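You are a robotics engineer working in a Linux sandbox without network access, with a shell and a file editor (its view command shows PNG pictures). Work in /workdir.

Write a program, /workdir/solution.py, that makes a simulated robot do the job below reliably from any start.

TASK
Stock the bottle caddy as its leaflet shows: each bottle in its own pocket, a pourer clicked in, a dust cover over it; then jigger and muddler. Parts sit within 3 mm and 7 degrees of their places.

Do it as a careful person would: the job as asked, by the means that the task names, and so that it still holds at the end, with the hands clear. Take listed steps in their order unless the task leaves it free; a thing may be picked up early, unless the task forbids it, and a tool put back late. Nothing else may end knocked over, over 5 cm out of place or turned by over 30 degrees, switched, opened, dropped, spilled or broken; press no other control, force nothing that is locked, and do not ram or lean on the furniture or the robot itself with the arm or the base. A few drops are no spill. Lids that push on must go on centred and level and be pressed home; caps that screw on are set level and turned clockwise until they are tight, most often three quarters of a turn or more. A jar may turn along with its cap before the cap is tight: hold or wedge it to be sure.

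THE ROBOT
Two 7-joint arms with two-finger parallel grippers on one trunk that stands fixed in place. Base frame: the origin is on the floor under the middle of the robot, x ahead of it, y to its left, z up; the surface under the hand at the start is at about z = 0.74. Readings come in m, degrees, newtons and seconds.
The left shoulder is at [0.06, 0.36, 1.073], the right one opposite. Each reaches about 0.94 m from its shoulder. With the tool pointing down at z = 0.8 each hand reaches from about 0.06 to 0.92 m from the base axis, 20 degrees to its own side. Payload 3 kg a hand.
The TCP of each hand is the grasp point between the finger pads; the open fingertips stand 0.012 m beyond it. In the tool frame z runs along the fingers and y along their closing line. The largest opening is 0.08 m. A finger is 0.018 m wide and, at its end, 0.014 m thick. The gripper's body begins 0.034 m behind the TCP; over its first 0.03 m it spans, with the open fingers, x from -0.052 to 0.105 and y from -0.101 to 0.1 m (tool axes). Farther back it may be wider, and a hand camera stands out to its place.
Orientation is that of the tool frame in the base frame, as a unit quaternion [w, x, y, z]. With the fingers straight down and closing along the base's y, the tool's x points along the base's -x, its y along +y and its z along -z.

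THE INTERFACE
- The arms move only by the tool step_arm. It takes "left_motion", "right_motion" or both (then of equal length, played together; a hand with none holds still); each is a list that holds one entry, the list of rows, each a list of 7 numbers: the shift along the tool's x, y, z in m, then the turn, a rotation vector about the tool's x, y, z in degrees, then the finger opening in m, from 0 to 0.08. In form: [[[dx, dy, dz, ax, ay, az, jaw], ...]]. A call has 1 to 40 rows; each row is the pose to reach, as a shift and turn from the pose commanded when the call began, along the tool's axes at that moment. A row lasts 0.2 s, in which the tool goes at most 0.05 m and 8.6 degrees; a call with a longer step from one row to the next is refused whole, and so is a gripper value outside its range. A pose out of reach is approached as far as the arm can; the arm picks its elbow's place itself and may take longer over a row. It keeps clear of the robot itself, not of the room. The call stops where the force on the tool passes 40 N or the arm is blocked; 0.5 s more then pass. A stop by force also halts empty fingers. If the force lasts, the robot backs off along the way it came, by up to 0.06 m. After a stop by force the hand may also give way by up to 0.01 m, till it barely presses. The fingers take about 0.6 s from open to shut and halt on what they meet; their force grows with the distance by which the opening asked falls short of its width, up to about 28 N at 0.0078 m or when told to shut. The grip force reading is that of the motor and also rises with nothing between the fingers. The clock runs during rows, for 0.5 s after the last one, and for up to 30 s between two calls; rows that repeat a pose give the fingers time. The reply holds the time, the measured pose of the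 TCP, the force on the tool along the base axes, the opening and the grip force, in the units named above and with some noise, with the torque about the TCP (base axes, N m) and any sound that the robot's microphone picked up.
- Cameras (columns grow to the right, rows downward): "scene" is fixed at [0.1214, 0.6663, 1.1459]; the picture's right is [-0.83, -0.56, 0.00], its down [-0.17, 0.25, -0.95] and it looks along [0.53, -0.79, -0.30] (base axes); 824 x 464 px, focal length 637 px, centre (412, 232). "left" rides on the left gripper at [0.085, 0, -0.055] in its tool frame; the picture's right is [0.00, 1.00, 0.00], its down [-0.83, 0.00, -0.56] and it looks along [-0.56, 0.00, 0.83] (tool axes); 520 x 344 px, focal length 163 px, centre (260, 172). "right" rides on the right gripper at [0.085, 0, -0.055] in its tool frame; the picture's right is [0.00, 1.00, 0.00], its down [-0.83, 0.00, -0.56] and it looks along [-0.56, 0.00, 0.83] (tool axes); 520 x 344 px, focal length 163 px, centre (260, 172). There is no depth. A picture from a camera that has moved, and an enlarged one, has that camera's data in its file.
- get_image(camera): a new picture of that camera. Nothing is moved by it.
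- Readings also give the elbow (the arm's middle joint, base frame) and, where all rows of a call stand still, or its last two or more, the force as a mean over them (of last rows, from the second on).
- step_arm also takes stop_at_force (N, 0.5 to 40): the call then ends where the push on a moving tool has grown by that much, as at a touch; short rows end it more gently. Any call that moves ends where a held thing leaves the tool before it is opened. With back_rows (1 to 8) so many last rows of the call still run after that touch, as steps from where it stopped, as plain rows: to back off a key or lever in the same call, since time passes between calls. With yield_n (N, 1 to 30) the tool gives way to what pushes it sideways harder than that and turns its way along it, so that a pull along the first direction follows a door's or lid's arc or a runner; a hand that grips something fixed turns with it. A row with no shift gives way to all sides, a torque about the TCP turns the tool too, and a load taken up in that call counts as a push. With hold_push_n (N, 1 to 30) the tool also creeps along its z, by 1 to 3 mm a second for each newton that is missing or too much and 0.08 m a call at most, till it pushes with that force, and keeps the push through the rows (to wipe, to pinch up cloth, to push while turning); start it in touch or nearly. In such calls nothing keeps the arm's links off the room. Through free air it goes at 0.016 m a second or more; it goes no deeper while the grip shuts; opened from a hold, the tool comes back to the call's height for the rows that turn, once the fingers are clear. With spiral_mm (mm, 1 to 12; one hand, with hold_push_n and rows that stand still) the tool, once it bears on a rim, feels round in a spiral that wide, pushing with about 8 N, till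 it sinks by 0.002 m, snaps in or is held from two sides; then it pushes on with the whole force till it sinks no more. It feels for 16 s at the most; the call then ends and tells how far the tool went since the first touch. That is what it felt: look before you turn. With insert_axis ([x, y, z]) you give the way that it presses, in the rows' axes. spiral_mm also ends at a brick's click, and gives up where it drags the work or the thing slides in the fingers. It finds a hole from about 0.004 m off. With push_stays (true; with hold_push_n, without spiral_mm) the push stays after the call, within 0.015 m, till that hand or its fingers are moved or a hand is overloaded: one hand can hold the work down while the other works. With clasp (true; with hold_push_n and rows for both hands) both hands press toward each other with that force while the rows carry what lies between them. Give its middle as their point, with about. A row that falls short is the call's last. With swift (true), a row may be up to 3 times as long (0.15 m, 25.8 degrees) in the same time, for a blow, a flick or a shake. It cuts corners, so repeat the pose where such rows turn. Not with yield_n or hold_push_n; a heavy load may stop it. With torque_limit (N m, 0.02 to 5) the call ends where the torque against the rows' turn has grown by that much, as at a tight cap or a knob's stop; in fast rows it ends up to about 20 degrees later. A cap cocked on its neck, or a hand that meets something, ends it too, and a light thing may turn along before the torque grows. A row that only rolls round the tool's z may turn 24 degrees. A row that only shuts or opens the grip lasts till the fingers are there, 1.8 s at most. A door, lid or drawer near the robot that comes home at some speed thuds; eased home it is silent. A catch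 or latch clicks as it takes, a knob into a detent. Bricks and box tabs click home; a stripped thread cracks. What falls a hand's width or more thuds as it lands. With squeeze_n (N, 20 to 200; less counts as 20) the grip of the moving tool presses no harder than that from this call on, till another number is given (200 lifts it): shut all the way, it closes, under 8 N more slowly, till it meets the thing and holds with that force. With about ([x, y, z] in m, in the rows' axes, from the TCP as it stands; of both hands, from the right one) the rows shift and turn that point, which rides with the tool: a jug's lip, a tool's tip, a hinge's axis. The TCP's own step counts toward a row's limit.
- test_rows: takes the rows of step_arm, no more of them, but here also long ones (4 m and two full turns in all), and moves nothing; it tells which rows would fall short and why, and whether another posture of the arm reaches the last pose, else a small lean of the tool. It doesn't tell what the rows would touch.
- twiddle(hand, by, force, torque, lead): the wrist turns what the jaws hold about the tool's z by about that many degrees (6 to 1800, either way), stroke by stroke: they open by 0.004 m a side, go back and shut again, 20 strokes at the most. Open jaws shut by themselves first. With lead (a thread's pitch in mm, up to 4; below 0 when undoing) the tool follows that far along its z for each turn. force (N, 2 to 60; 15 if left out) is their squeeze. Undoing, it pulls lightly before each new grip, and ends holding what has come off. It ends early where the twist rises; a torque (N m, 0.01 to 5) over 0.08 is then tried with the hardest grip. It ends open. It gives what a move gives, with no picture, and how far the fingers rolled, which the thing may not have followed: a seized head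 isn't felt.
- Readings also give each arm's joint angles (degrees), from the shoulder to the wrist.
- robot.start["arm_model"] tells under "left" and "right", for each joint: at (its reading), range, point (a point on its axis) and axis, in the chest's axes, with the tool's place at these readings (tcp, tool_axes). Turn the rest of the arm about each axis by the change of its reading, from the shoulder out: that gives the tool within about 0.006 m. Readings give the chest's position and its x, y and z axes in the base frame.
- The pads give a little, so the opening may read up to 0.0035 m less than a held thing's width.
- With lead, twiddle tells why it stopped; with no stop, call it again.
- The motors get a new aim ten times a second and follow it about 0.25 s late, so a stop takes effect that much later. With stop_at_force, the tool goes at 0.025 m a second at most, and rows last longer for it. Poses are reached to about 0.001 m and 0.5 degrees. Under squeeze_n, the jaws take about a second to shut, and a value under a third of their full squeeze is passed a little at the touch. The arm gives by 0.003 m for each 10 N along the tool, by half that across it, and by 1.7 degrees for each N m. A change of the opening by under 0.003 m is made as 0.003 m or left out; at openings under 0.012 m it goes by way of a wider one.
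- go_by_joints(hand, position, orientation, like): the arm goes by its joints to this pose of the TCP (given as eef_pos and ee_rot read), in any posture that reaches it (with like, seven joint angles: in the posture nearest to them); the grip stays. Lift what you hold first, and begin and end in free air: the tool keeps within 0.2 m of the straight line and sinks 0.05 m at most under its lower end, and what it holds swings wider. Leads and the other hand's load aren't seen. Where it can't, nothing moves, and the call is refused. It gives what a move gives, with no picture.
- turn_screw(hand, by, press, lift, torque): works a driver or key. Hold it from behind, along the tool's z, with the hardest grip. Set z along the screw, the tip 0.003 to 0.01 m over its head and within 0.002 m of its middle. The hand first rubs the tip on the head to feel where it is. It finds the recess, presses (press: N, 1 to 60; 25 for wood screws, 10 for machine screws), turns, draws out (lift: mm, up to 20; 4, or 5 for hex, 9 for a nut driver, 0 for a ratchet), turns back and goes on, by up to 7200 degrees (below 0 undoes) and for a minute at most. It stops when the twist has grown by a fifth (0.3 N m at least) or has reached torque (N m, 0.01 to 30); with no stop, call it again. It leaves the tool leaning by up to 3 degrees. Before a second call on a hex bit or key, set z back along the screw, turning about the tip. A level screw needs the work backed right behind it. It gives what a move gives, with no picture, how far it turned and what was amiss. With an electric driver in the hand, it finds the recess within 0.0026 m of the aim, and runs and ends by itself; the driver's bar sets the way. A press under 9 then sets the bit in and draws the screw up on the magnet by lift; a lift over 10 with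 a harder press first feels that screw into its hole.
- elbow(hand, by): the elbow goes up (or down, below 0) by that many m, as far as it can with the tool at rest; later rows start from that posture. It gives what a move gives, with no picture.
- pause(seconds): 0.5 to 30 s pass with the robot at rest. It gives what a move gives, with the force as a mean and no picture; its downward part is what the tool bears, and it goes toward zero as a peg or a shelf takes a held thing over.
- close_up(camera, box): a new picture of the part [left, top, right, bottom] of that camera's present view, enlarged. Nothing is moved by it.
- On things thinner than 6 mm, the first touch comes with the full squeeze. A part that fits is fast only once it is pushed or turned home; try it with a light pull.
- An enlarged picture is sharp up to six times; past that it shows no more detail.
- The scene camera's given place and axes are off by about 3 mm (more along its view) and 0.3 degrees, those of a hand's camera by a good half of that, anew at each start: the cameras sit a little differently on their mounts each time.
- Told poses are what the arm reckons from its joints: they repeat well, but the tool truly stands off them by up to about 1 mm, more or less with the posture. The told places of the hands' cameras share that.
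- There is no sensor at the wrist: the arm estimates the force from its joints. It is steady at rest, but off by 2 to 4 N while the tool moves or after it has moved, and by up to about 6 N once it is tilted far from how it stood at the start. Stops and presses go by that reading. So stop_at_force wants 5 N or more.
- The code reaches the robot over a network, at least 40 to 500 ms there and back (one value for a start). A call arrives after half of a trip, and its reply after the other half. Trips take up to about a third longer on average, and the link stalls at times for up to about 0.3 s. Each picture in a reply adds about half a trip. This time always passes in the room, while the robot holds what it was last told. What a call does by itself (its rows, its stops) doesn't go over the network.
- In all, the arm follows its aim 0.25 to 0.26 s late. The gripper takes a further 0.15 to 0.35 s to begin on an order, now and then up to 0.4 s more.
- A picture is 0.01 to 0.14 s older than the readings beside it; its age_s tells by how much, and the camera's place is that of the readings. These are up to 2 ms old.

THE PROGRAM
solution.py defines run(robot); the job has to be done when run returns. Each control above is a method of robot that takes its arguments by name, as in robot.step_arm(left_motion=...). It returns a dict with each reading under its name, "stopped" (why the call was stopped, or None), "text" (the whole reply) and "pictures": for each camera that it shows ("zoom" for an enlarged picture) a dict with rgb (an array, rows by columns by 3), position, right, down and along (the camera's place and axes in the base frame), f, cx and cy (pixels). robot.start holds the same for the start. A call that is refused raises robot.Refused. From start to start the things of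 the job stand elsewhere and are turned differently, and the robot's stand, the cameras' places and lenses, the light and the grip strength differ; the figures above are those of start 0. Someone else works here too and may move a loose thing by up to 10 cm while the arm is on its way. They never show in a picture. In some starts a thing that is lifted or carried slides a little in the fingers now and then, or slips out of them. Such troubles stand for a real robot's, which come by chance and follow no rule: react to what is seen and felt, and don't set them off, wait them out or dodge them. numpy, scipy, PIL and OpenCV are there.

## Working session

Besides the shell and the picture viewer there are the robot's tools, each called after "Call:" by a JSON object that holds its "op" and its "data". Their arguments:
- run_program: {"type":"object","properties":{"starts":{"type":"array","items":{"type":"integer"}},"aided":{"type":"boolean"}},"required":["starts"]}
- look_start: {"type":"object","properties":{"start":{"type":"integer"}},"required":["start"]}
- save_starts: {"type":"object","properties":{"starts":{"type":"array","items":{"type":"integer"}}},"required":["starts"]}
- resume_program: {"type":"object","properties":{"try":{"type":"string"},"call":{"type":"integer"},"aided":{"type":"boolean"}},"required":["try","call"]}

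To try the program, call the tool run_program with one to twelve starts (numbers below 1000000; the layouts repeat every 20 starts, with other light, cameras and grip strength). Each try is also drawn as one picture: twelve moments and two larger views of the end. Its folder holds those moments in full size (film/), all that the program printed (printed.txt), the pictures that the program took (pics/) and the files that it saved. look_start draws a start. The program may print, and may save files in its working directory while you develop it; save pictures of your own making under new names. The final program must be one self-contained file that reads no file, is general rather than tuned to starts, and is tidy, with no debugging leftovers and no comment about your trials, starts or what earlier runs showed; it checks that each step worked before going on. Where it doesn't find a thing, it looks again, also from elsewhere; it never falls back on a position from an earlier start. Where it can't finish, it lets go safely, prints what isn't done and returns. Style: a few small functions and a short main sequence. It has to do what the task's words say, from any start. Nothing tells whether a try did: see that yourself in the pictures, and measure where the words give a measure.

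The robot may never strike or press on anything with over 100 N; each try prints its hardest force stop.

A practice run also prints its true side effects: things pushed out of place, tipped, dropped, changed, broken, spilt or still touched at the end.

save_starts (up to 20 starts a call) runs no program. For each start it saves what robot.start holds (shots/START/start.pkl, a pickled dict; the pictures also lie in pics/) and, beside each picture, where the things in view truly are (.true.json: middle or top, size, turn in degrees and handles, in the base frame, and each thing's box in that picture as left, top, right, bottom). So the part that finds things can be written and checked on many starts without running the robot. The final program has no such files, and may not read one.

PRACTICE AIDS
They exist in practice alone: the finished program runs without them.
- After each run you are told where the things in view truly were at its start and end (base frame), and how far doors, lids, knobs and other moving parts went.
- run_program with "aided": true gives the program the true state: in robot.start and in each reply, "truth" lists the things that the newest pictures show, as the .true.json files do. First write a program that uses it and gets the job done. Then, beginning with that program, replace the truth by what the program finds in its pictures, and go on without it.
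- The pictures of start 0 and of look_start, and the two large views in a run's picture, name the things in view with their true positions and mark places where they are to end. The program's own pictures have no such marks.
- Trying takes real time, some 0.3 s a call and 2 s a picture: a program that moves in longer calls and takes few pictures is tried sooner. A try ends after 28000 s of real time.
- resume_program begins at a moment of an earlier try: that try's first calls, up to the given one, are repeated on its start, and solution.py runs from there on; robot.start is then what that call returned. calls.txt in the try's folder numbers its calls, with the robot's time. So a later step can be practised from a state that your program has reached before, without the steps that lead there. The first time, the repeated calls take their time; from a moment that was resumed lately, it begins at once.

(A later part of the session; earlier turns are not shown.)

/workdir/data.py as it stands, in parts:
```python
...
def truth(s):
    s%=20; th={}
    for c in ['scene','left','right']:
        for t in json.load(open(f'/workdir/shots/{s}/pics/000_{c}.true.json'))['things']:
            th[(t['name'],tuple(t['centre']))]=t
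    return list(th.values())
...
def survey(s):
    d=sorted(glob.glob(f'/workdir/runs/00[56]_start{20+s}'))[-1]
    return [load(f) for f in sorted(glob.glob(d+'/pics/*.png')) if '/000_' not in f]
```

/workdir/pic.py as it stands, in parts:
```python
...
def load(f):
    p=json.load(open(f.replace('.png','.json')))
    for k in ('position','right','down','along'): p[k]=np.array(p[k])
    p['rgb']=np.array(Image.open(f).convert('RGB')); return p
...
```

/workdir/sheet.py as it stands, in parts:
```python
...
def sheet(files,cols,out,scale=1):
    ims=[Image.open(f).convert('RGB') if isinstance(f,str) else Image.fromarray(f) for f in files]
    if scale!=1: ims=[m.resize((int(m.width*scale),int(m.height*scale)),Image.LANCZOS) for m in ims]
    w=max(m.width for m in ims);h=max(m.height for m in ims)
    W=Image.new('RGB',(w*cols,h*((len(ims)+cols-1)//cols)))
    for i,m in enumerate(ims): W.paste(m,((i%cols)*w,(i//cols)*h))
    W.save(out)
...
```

View /workdir/v/a.png

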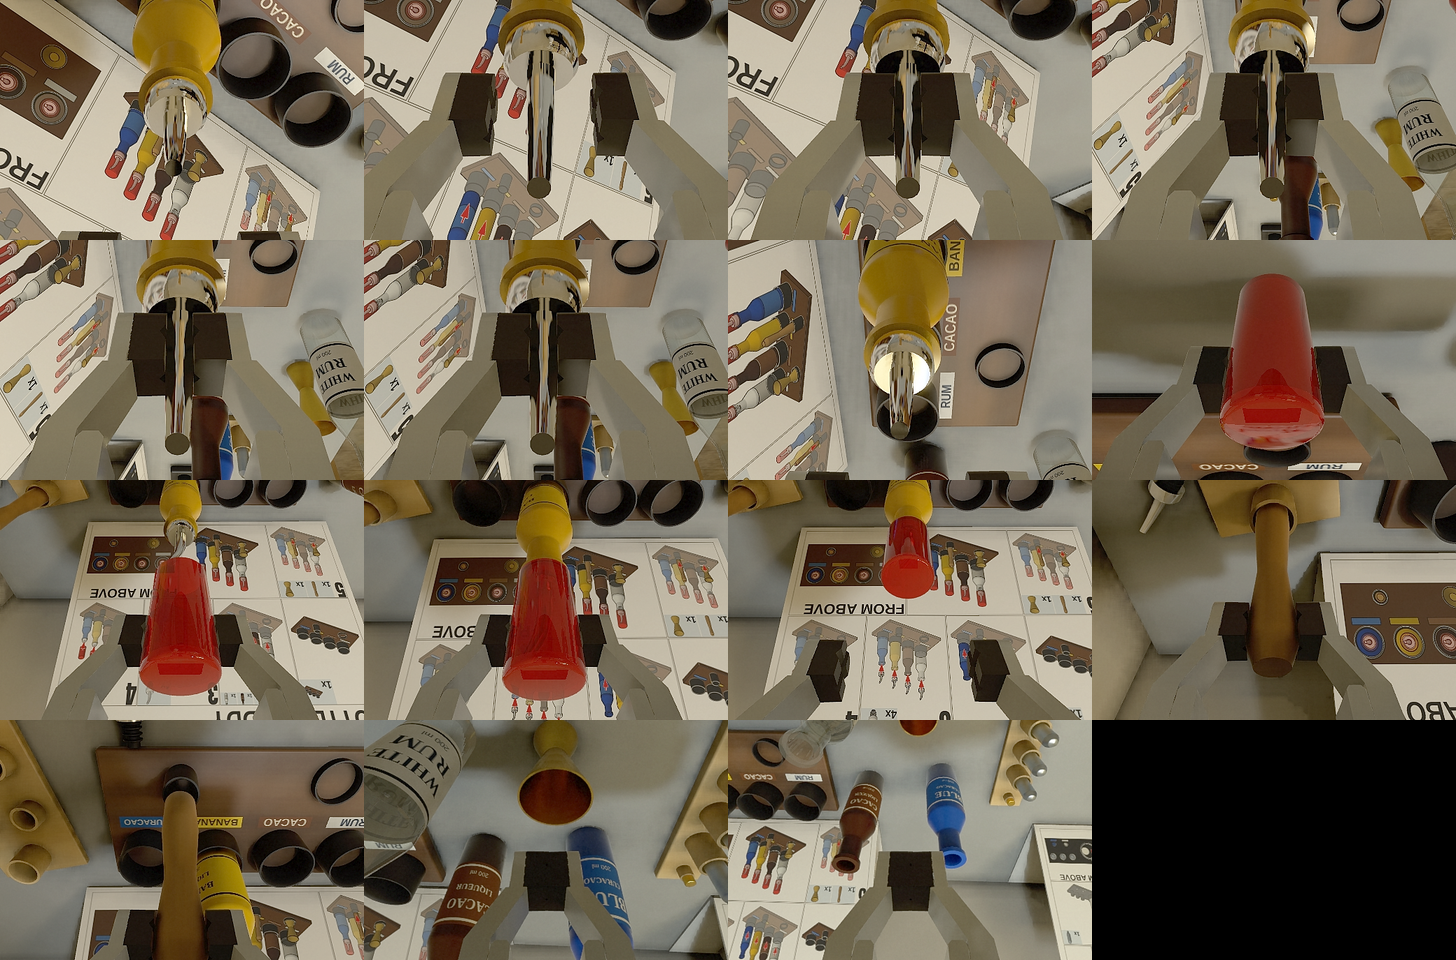

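```bash
cd /workdir; ls; cat lib0.py; cat pic.py; cat data.py; cat sheet.py
```

```text
data.py
lib0.py
pic.py
pics
probe.py
runs
sheet.py
shots
solution.py
start0
v
import numpy as np, pickle
from scipy.spatial.transform import Rotation as Rot
def rot_of(q): return Rot.from_quat([q[1],q[2],q[3],q[0]]).as_matrix()
def quat_of(R):
    x,y,z,w=Rot.from_matrix(R).as_quat(); return [float(w),float(x),float(y),float(z)]
DOWN=np.diag([-1.,1.,-1.])
def Rz(d): return Rot.from_euler('z',d,degrees=True).as_matrix()
def Ry(d): return Rot.from_euler('y',d,degrees=True).as_matrix()
def Rx(d): return Rot.from_euler('x',d,degrees=True).as_matrix()
class Arm:
    def __init__(s,robot,h):
        s.robot=robot;s.h=h;s.read(robot.start);s.p=s.mp.copy();s.R=s.mR.copy();s.jaw=min(0.08,robot.start[h+'_gripper_width'])
    def read(s,r):
        s.last=r;s.mp=np.array(r[s.h+'_eef_pos']);s.mR=rot_of(r[s.h+'_ee_rot']);s.q=np.array(r[s.h+'_joint angles']);s.F=np.array(r[s.h+'_force']);s.w=r[s.h+'_gripper_width']
    def go(s,p=None,R=None,jaw=None,v=0.04,w=8,hold=0,**kw):
        p=s.p if p is None else np.array(p,float);R=s.R if R is None else R
        if jaw is not None: s.jaw=jaw
        rv=Rot.from_matrix(s.R.T@R).as_rotvec(degrees=True)
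        n=max(1,int(np.ceil(max(np.linalg.norm(p-s.p)/v,np.linalg.norm(rv)/w))))
        assert n+hold<=40
        d=s.R.T@(p-s.p)
        rows=[[*map(float,d*k/n),*map(float,rv*k/n),s.jaw] for k in range(1,n+1)]
        rows+=[rows[-1]]*hold
        r=s.robot.step_arm(**{s.h+'_motion':[rows]},**kw);s.read(r)
        e=np.linalg.norm(s.mp-p);a=np.degrees(Rot.from_matrix(s.mR.T@R).magnitude())
        log(s.h,'go',np.round(p,4),'->',s.mp,'err %.4f %.2f'%(e,a),'F',s.F,'w',s.w,'q',s.q,'stop',r['stopped'],'t',r['clock'])
        extra=[l for l in r['text'].split('\n') if not l.startswith(('left_','right_','chest','clock')) and 'joints allow' not in l]
        if extra: log('    ',extra)
        if r['stopped'] or e>0.004 or a>2: s.p=s.mp.copy();s.R=s.mR.copy()
        else: s.p=p;s.R=R
        return r
np.set_printoptions(suppress=True,linewidth=200)
def log(*a):
    with open('log.txt','a') as f: print(*a,file=f)
import json,numpy as np,cv2
from PIL import Image
def load(f):
    p=json.load(open(f.replace('.png','.json')))
    for k in ('position','right','down','along'): p[k]=np.array(p[k])
    p['rgb']=np.array(Image.open(f).convert('RGB')); return p
def proj(p,X):
    d=np.asarray(X)-p['position']; z=d@p['along']
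    return np.stack([p['cx']+p['f']*(d@p['right'])/z,p['cy']+p['f']*(d@p['down'])/z],-1)
def rect(p,o,ex,ey,nx,ny,res,grid=None):
    i,j=np.meshgrid(np.arange(nx),np.arange(ny))
    X=np.array(o)+(i[...,None]+.5)*res*np.array(ex)+(j[...,None]+.5)*res*np.array(ey)
    u=(proj(p,X)-0.5).astype(np.float32)
    im=cv2.remap(p['rgb'],u[...,0],u[...,1],cv2.INTER_CUBIC)
    im=(255*(im/255.)**0.65).astype(np.uint8)
    if grid:
        k=int(round(grid/res)); o2=im.copy()
        o2[::k]=(0,255,255);o2[:,::k]=(0,255,255); im=cv2.addWeighted(im,.7,o2,.3,0)
    return im
import json,glob,pickle,numpy as np
from pic import *
LEAF={0:(.787,-.178,-89),1:(.99,-.148,-87),2:(.844,-.092,-91),3:(.844,-.11,-90),4:(.744,-.11,-90),5:(.746,-.123,-91),6:(.743,-.112,-92),7:(.944,-.11,-90),8:(.997,-.147,-89),9:(.839,-.164,-92),10:(.896,-.15,-90),11:(.742,-.042,-87),12:(None),13:(.897,-.073,-90),14:(.7,-.271,-90),15:(.744,-.11,-90),16:(.844,-.11,-90),17:(.844,-.11,-90),18:(.944,-.11,-90),19:(.742,-.105,-90)}
def truth(s):
    s%=20; th={}
    for c in ['scene','left','right']:
        for t in json.load(open(f'/workdir/shots/{s}/pics/000_{c}.true.json'))['things']:
            th[(t['name'],tuple(t['centre']))]=t
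    return list(th.values())
def named(s,n): return [t for t in truth(s) if n in t['name'] and not (n=='pourer' and 'block' in t['name'])]
def survey(s):
    d=sorted(glob.glob(f'/workdir/runs/00[56]_start{20+s}'))[-1]
    return [load(f) for f in sorted(glob.glob(d+'/pics/*.png')) if '/000_' not in f]
import sys
from PIL import Image
def sheet(files,cols,out,scale=1):
    ims=[Image.open(f).convert('RGB') if isinstance(f,str) else Image.fromarray(f) for f in files]
    if scale!=1: ims=[m.resize((int(m.width*scale),int(m.height*scale)),Image.LANCZOS) for m in ims]
    w=max(m.width for m in ims);h=max(m.height for m in ims)
    W=Image.new('RGB',(w*cols,h*((len(ims)+cols-1)//cols)))
    for i,m in enumerate(ims): W.paste(m,((i%cols)*w,(i//cols)*h))
    W.save(out)
if __name__=='__main__':
    sheet(sys.argv[3:],int(sys.argv[1]),'/workdir/v/a.png',float(sys.argv[2]))
```

View /workdir/start0/pics/000_scene.png

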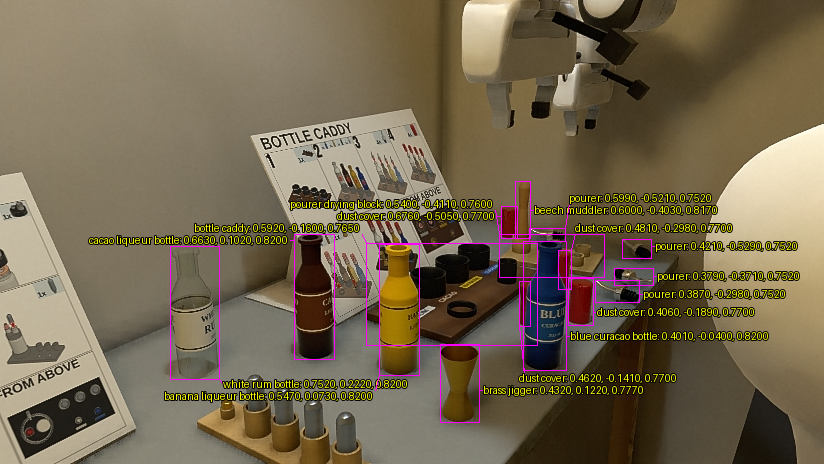

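```bash
cd /workdir; python3 -c "
from data import *
from sheet import sheet
ims=[]
for s in (0,1,3,8):
    v=survey(s)
    ims+= [v[0]['rgb'],v[1]['rgb'],v[2]['rgb']]
sheet(ims,3,'v/a.png',1)
"; cat probe.py; python3 -c "
import pickle
s=pickle.load(open('/workdir/shots/0/start.pkl','rb'))
print(s.keys())
import json
print(json.dumps(s['arm_model']))
print(s['text'])
"
```

```text
def run(robot):
    L=Arm(robot,'left');R=Arm(robot,'right')
    def zoom(box=[190,110,330,270]): robot.close_up(camera='right',box=box)
    def say(t): print(t,R.mp,R.F,'w',R.w,'g',R.last['right_grip_force'],(R.last['stopped'] or '')[:80],[l for l in R.last['text'].split('\n') if not l.startswith(('left_','right_','chest','clock')) and 'joints allow' not in l and 'stopped' not in l])
    P=np.array([0.7305,-0.1977,0])
    R.go(P+[0,0,1.0],Rz(40)@DOWN,jaw=0.03); zoom([200,120,320,220])
    R.go(P+[0,0,0.945],v=0.01); zoom([200,180,320,300])
    R.go(jaw=0,squeeze_n=20); say('spout'); zoom([200,180,320,300])
    R.go(R=Rz(90)@DOWN); say('twisted'); zoom([200,180,320,300])
    for k in range(8):
        r=R.go(R.p-[0,0,0.002],v=0.002,hold=3); say('in')
        if r['stopped'] or R.F[2]>29: break
    zoom([200,180,320,300])
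    R.go(P+[0,0,0.947],v=0.002,hold=3); say('pull');zoom([200,180,320,300])
    R.go(P+[0,0,0.943],v=0.002,hold=3)
    R.go(jaw=0.03); R.go(P+[0,0,1.0]); zoom([200,120,320,220])
    R.go(P+[0,0,1.05],DOWN)
    R.go([0.539,-0.088,1.05],jaw=0.05); R.go([0.539,-0.088,0.785],v=0.03); R.go(jaw=0,squeeze_n=20); say('cover'); zoom([180,150,340,300])
    R.go([0.539,-0.088,1.03]); R.go(P+[0,0,1.03],hold=1); zoom([180,110,340,300])
    R.go(P+[0,0,0.985],v=0.005); 
    for k in range(10):
        r=R.go(R.p-[0,0,0.004],v=0.002,hold=3); say('cov')
        if r['stopped'] or R.F[2]>20: break
    zoom([180,110,340,300])
    R.go(jaw=0.05); R.go(P+[0,0,1.05]); zoom([180,110,340,270])
    R.go([0.744,-0.407,1.05]); R.go([0.744,-0.407,0.872],v=0.03); R.go(jaw=0,squeeze_n=200); say('muddler'); zoom([180,130,340,300])
    R.go([0.744,-0.407,0.93],v=0.01); say('up'); R.go([0.648,-0.3,0.93]); R.go([0.648,-0.233,0.93],hold=1); zoom([180,90,340,250])
    R.go([0.648,-0.233,0.872],v=0.005,stop_at_force=8); say('mud in'); R.go(jaw=0.05); R.go([0.648,-0.233,1.05])
    R.go([0.5,-0.4,1.1]); L.go([0.572,0.131,1.1],jaw=0.07); L.go([0.572,0.131,0.82]); L.go(jaw=0,squeeze_n=20); print('jigger',L.w,L.last['left_grip_force']); robot.close_up(camera='left',box=[160,130,360,300])
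    L.go([0.572,0.131,1.0]); robot.close_up(camera='left',box=[160,130,360,300])
dict_keys(['stopped', 'text', 'clock', 'left_eef_pos', 'left_ee_rot', 'left_force', 'left_moment', 'left_gripper_width', 'left_grip_force', 'left_joint angles', 'left_elbow', 'right_eef_pos', 'right_ee_rot', 'right_force', 'right_moment', 'right_gripper_width', 'right_grip_force', 'right_joint angles', 'right_elbow', 'chest position', 'chest axes', 'pictures', 'arm_model'])
{"left": {"at": [35.03, -12.13, 7.39, 132.69, 1.81, 59.46, 41.39], "range": [[-164.0, 164.0], [-99.0, 99.0], [-164.0, 164.0], [6.0, 174.0], [-164.0, 164.0], [-33.0, 179.0], [-209.0, 119.0]], "point": [[0.06, 0.36, 0.0], [0.06, 0.36, 0.0], [0.0056, 0.3981, 0.3089], [0.065, 0.3435, 0.3261], [0.3429, 0.0956, 0.2013], [0.3429, 0.0956, 0.2013], [0.4088, 0.0376, 0.0942]], "axis": [[0.0, 0.0, -1.0], [0.574, 0.8188, 0.0], [0.1721, -0.1207, -0.9777], [0.6723, 0.7398, 0.027], [-0.6459, 0.5683, 0.5097], [0.6605, 0.7508, -0.0001], [0.0015, -0.0011, 1.0]], "slides": [false, false, false, false, false, false, false], "tcp": [0.4087, 0.0377, -0.0058], "tool_axes": [[-1.0, -0.0009, 0.0015], [-0.0009, 1.0, 0.0011], [-0.0015, 0.0011, -1.0]]}, "right": {"at": [-12.02, -7.65, 0.75, 140.4, 0.07, 47.15, -11.38], "range": [[-164.0, 164.0], [-99.0, 99.0], [-164.0, 164.0], [6.0, 174.0], [-164.0, 164.0], [-33.0, 179.0], [-209.0, 119.0]], "point": [[0.06, -0.36, 0.0], [0.06, -0.36, 0.0], [0.0189, -0.3512, 0.3132], [0.0991, -0.3672, 0.3242], [0.4304, -0.4337, 0.1241], [0.4304, -0.4337, 0.1241], [0.5169, -0.4511, 0.0172]], "axis": [[0.0, 0.0, 1.0], [0.2083, 0.9781, 0.0], [-0.1302, 0.0277, 0.9911], [0.1956, 0.9807, -0.0017], [0.7199, -0.1448, -0.6788], [0.1965, 0.9805, -0.0008], [0.0015, -0.0011, -1.0]], "slides": [false, false, false, false, false, false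, false], "tcp": [0.517, -0.4512, -0.0828], "tool_axes": [[-1.0, -0.0008, -0.0015], [-0.0008, 1.0, -0.0011], [0.0015, -0.0011, -1.0]]}}
clock: 0.0
left_eef_pos: [0.4087, 0.038, 1.0673]
left_ee_rot: [-0.001, -0.001, 1.0, 0.001]
left_force: [0.0, 0.0, 0.0]
left_moment: [0.0, 0.0, 0.0]
left_gripper_width: 0.08
left_grip_force: 0.0
left_joint angles: [35.0, -12.1, 7.4, 132.7, 1.8, 59.5, 41.4]
left_elbow: [0.065, 0.3441, 1.399]
right_eef_pos: [0.5171, -0.4509, 0.9903]
right_ee_rot: [0.001, -0.001, 1.0, -0.001]
right_force: [0.0, 0.0, 0.0]
right_moment: [0.0, 0.0, 0.0]
right_gripper_width: 0.08
right_grip_force: 0.1
right_joint angles: [-12.0, -7.6, 0.7, 140.4, 0.1, 47.1, -11.4]
right_elbow: [0.0988, -0.3671, 1.397]
chest position: [0.0001, 0.0001, 1.0732]
chest axes: [[1.0, 0.0004, 0.0], [-0.0004, 1.0, 0.0], [0.0, 0.0, 1.0]]
```

View /workdir/v/a.png

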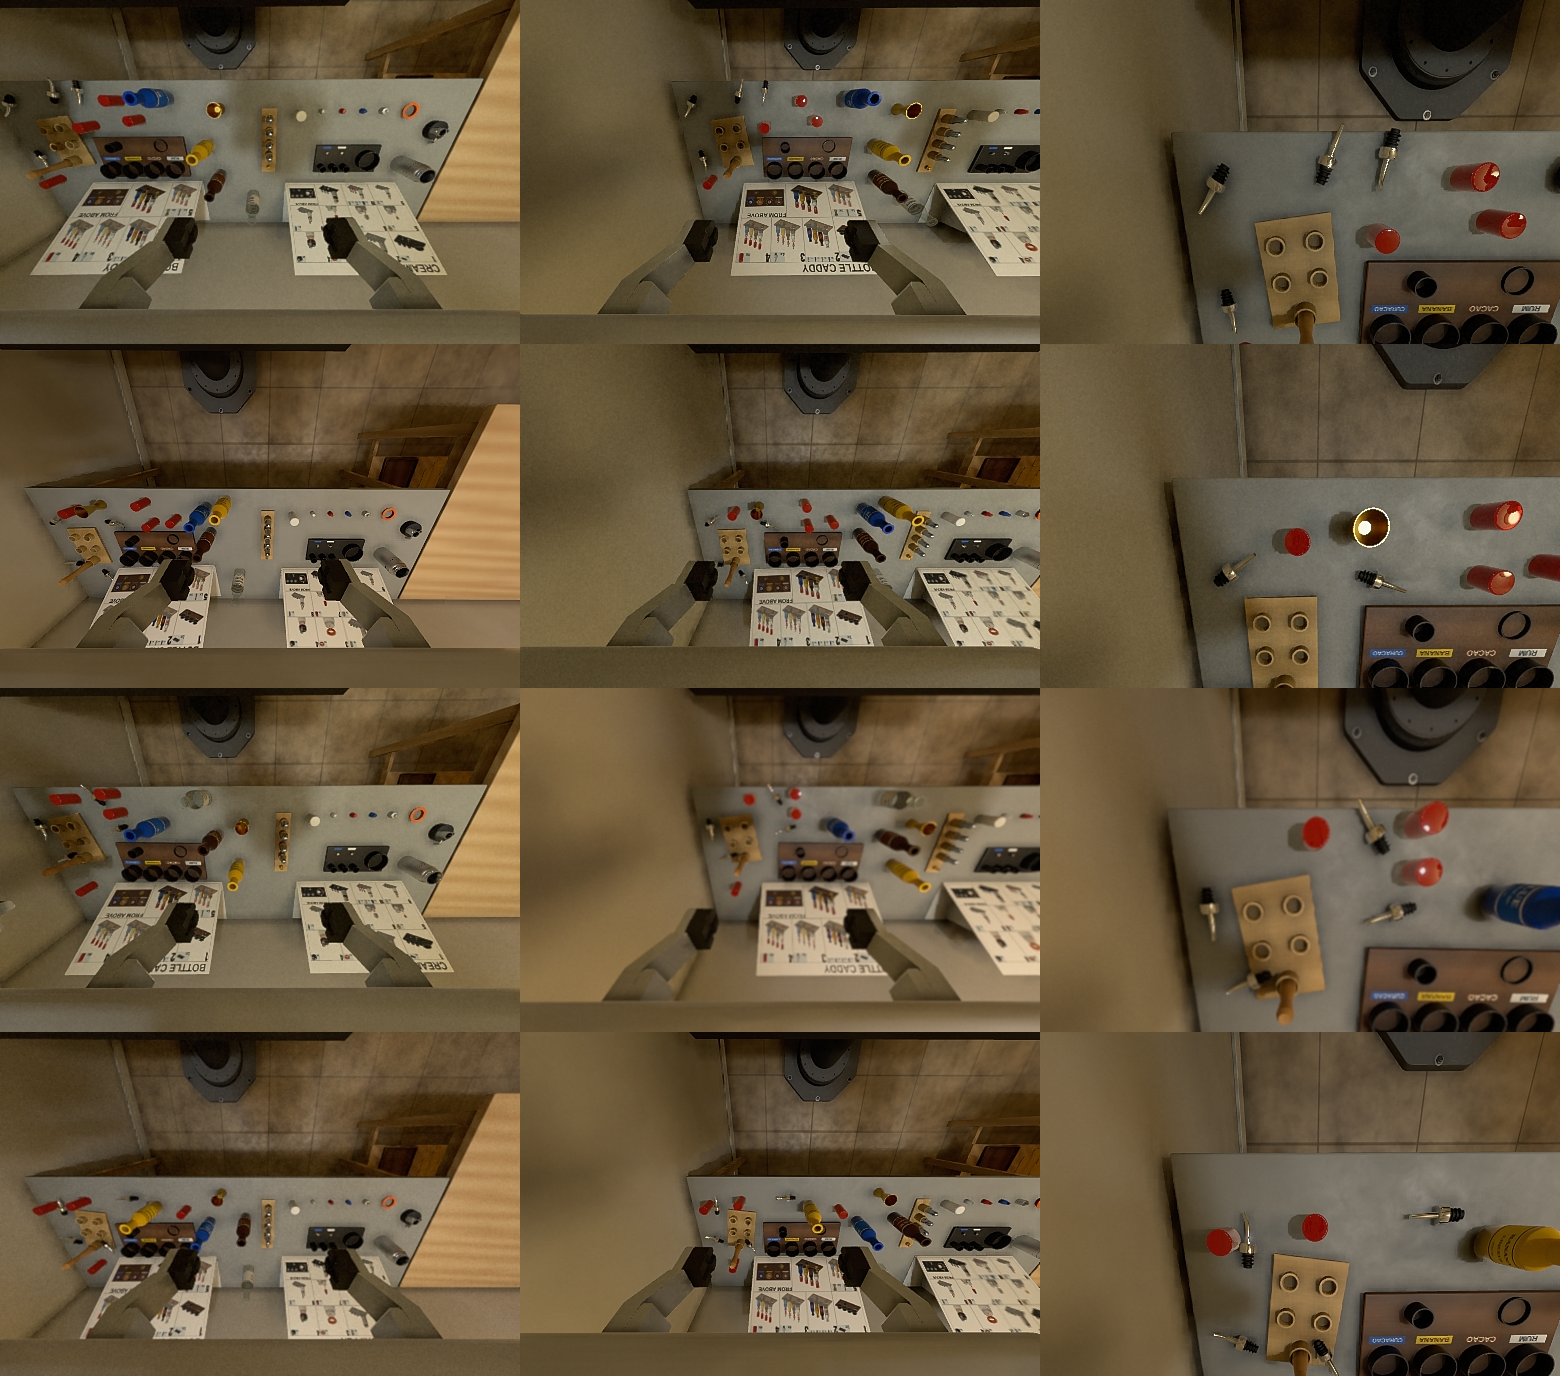

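```bash
cd /workdir; ls v | head -50; python3 -c "
from data import *
for s in range(20):
    print(s,[ (t['name'][:6],t.get('turn', t.get('yaw'))) for t in truth(s) if 'bottle' in t['name']])
print(truth(0)[0])
"; ls runs
```

```text
a.png
b.png
c.png
0 [('bottle', -90.0), ('white ', 124.0), ('cacao ', -60.0), ('banana', 111.0), ('blue c', 56.0)]
1 [('bottle', -90.0), ('white ', -104.0), ('cacao ', -50.0), ('banana', -84.0), ('blue c', 180.0)]
2 [('bottle', -87.0), ('white ', 2.0), ('cacao ', -61.0), ('banana', 82.0), ('blue c', 106.0)]
3 [('bottle', -91.0), ('white ', -137.0), ('cacao ', -93.0), ('banana', -61.0), ('blue c', 135.0)]
4 [('bottle', -89.0), ('white ', 10.0), ('cacao ', 163.0), ('banana', -12.0), ('blue c', 169.0)]
5 [('bottle', -98.0), ('white ', 32.0), ('cacao ', 49.0), ('banana', 125.0), ('blue c', 147.0)]
6 [('bottle', -93.0), ('white ', 58.0), ('cacao ', 62.0), ('banana', 8.0), ('blue c', 145.0)]
7 [('bottle', -87.0), ('white ', 67.0), ('cacao ', -65.0), ('banana', 58.0), ('blue c', -4.0)]
8 [('bottle', -89.0), ('white ', -168.0), ('cacao ', -52.0), ('banana', 10.0), ('blue c', -152.0)]
9 [('bottle', -88.0), ('white ', -129.0), ('cacao ', 89.0), ('banana', 85.0), ('blue c', 10.0)]
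10 [('bottle', -90.0), ('white ', 46.0), ('cacao ', 70.0), ('banana', -20.0), ('blue c', 77.0)]
11 [('bottle', -85.0), ('white ', -67.0), ('cacao ', -63.0), ('banana', -179.0), ('blue c', -74.0)]
12 [('bottle', -91.0), ('white ', 82.0), ('cacao ', 180.0), ('banana', -32.0), ('blue c', -163.0)]
13 [('bottle', -91.0), ('white ', 14.0), ('cacao ', -92.0), ('banana', -37.0), ('blue c', 22.0)]
14 [('bottle', -90.0), ('white ', -60.0), ('cacao ', -16.0), ('banana', 101.0), ('blue c', -162.0)]
15 [('bottle', -89.0), ('white ', 108.0), ('cacao ', 84.0), ('banana', 160.0), ('blue c', -124.0)]
16 [('bottle', -90.0), ('white ', -177.0), ('cacao ', 96.0), ('banana', -85.0), ('blue c', 112.0)]
17 [('bottle', -90.0), ('white ', -69.0), ('cacao ', 27.0), ('banana', -152.0), ('blue c', -8.0)]
18 [('bottle', -87.0), ('white ', -24.0), ('cacao ', 155.0), ('banana', -78.0), ('blue c', 83.0)]
19 [('bottle', -89.0), ('white ', 29.0), ('cacao ', -7.0), ('banana', -1.0), ('blue c', -156.0)]
{'name': 'bottle caddy', 'centre': [0.592, -0.16, 0.765], 'size': [0.304, 0.148, 0.051], 'yaw': -90.0, 'tilt': 0, 'foot_top_z': [0.74, 0.791], 'box': [321, 118, 513, 193]}
002_start5
003_start5
004_start0
005_start20
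005_start21
005_start22
005_start23
005_start24
005_start25
005_start26
005_start27
005_start28
005_start29
006_start28
006_start30
006_start31
006_start32
006_start33
006_start34
006_start35
006_start36
006_start37
006_start38
006_start39
007_start0
008_start0
009_start10
010_start10
```

```bash
cd /workdir; for d in runs/001* runs/002* runs/003* runs/004*; do echo $d; ls $d/pics | grep png | tr '\n' ' '; echo; done
```

```text
runs/001*

runs/002_start5
000_left.png 000_right.png 000_scene.png 001_zoom.png 002_zoom.png 003_zoom.png 004_zoom.png 005_zoom.png 006_zoom.png 007_zoom.png 008_right.png 
runs/003_start5
000_left.png 000_right.png 000_scene.png 003_right.png 006_right.png 008_right.png 009_zoom.png 010_zoom.png 011_zoom.png 014_right.png 015_zoom.png 018_right.png 019_zoom.png 020_zoom.png 021_zoom.png 022_scene.png 
runs/004_start0
000_left.png 000_right.png 000_scene.png 001_zoom.png 002_zoom.png 003_zoom.png 004_zoom.png 005_zoom.png 006_zoom.png 007_zoom.png 012_right.png 013_zoom.png 016_right.png 017_zoom.png 019_right.png 020_zoom.png 022_right.png 023_zoom.png 026_right.png 028_left.png 030_scene.png ls: cannot access 'runs/001*/pics': No such file or directory
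```

```bash
cd /workdir; python3 sheet.py 3 1 runs/003_start5/pics/00[3689]_*.png runs/003_start5/pics/01*.png
```

```text
(no output)
```

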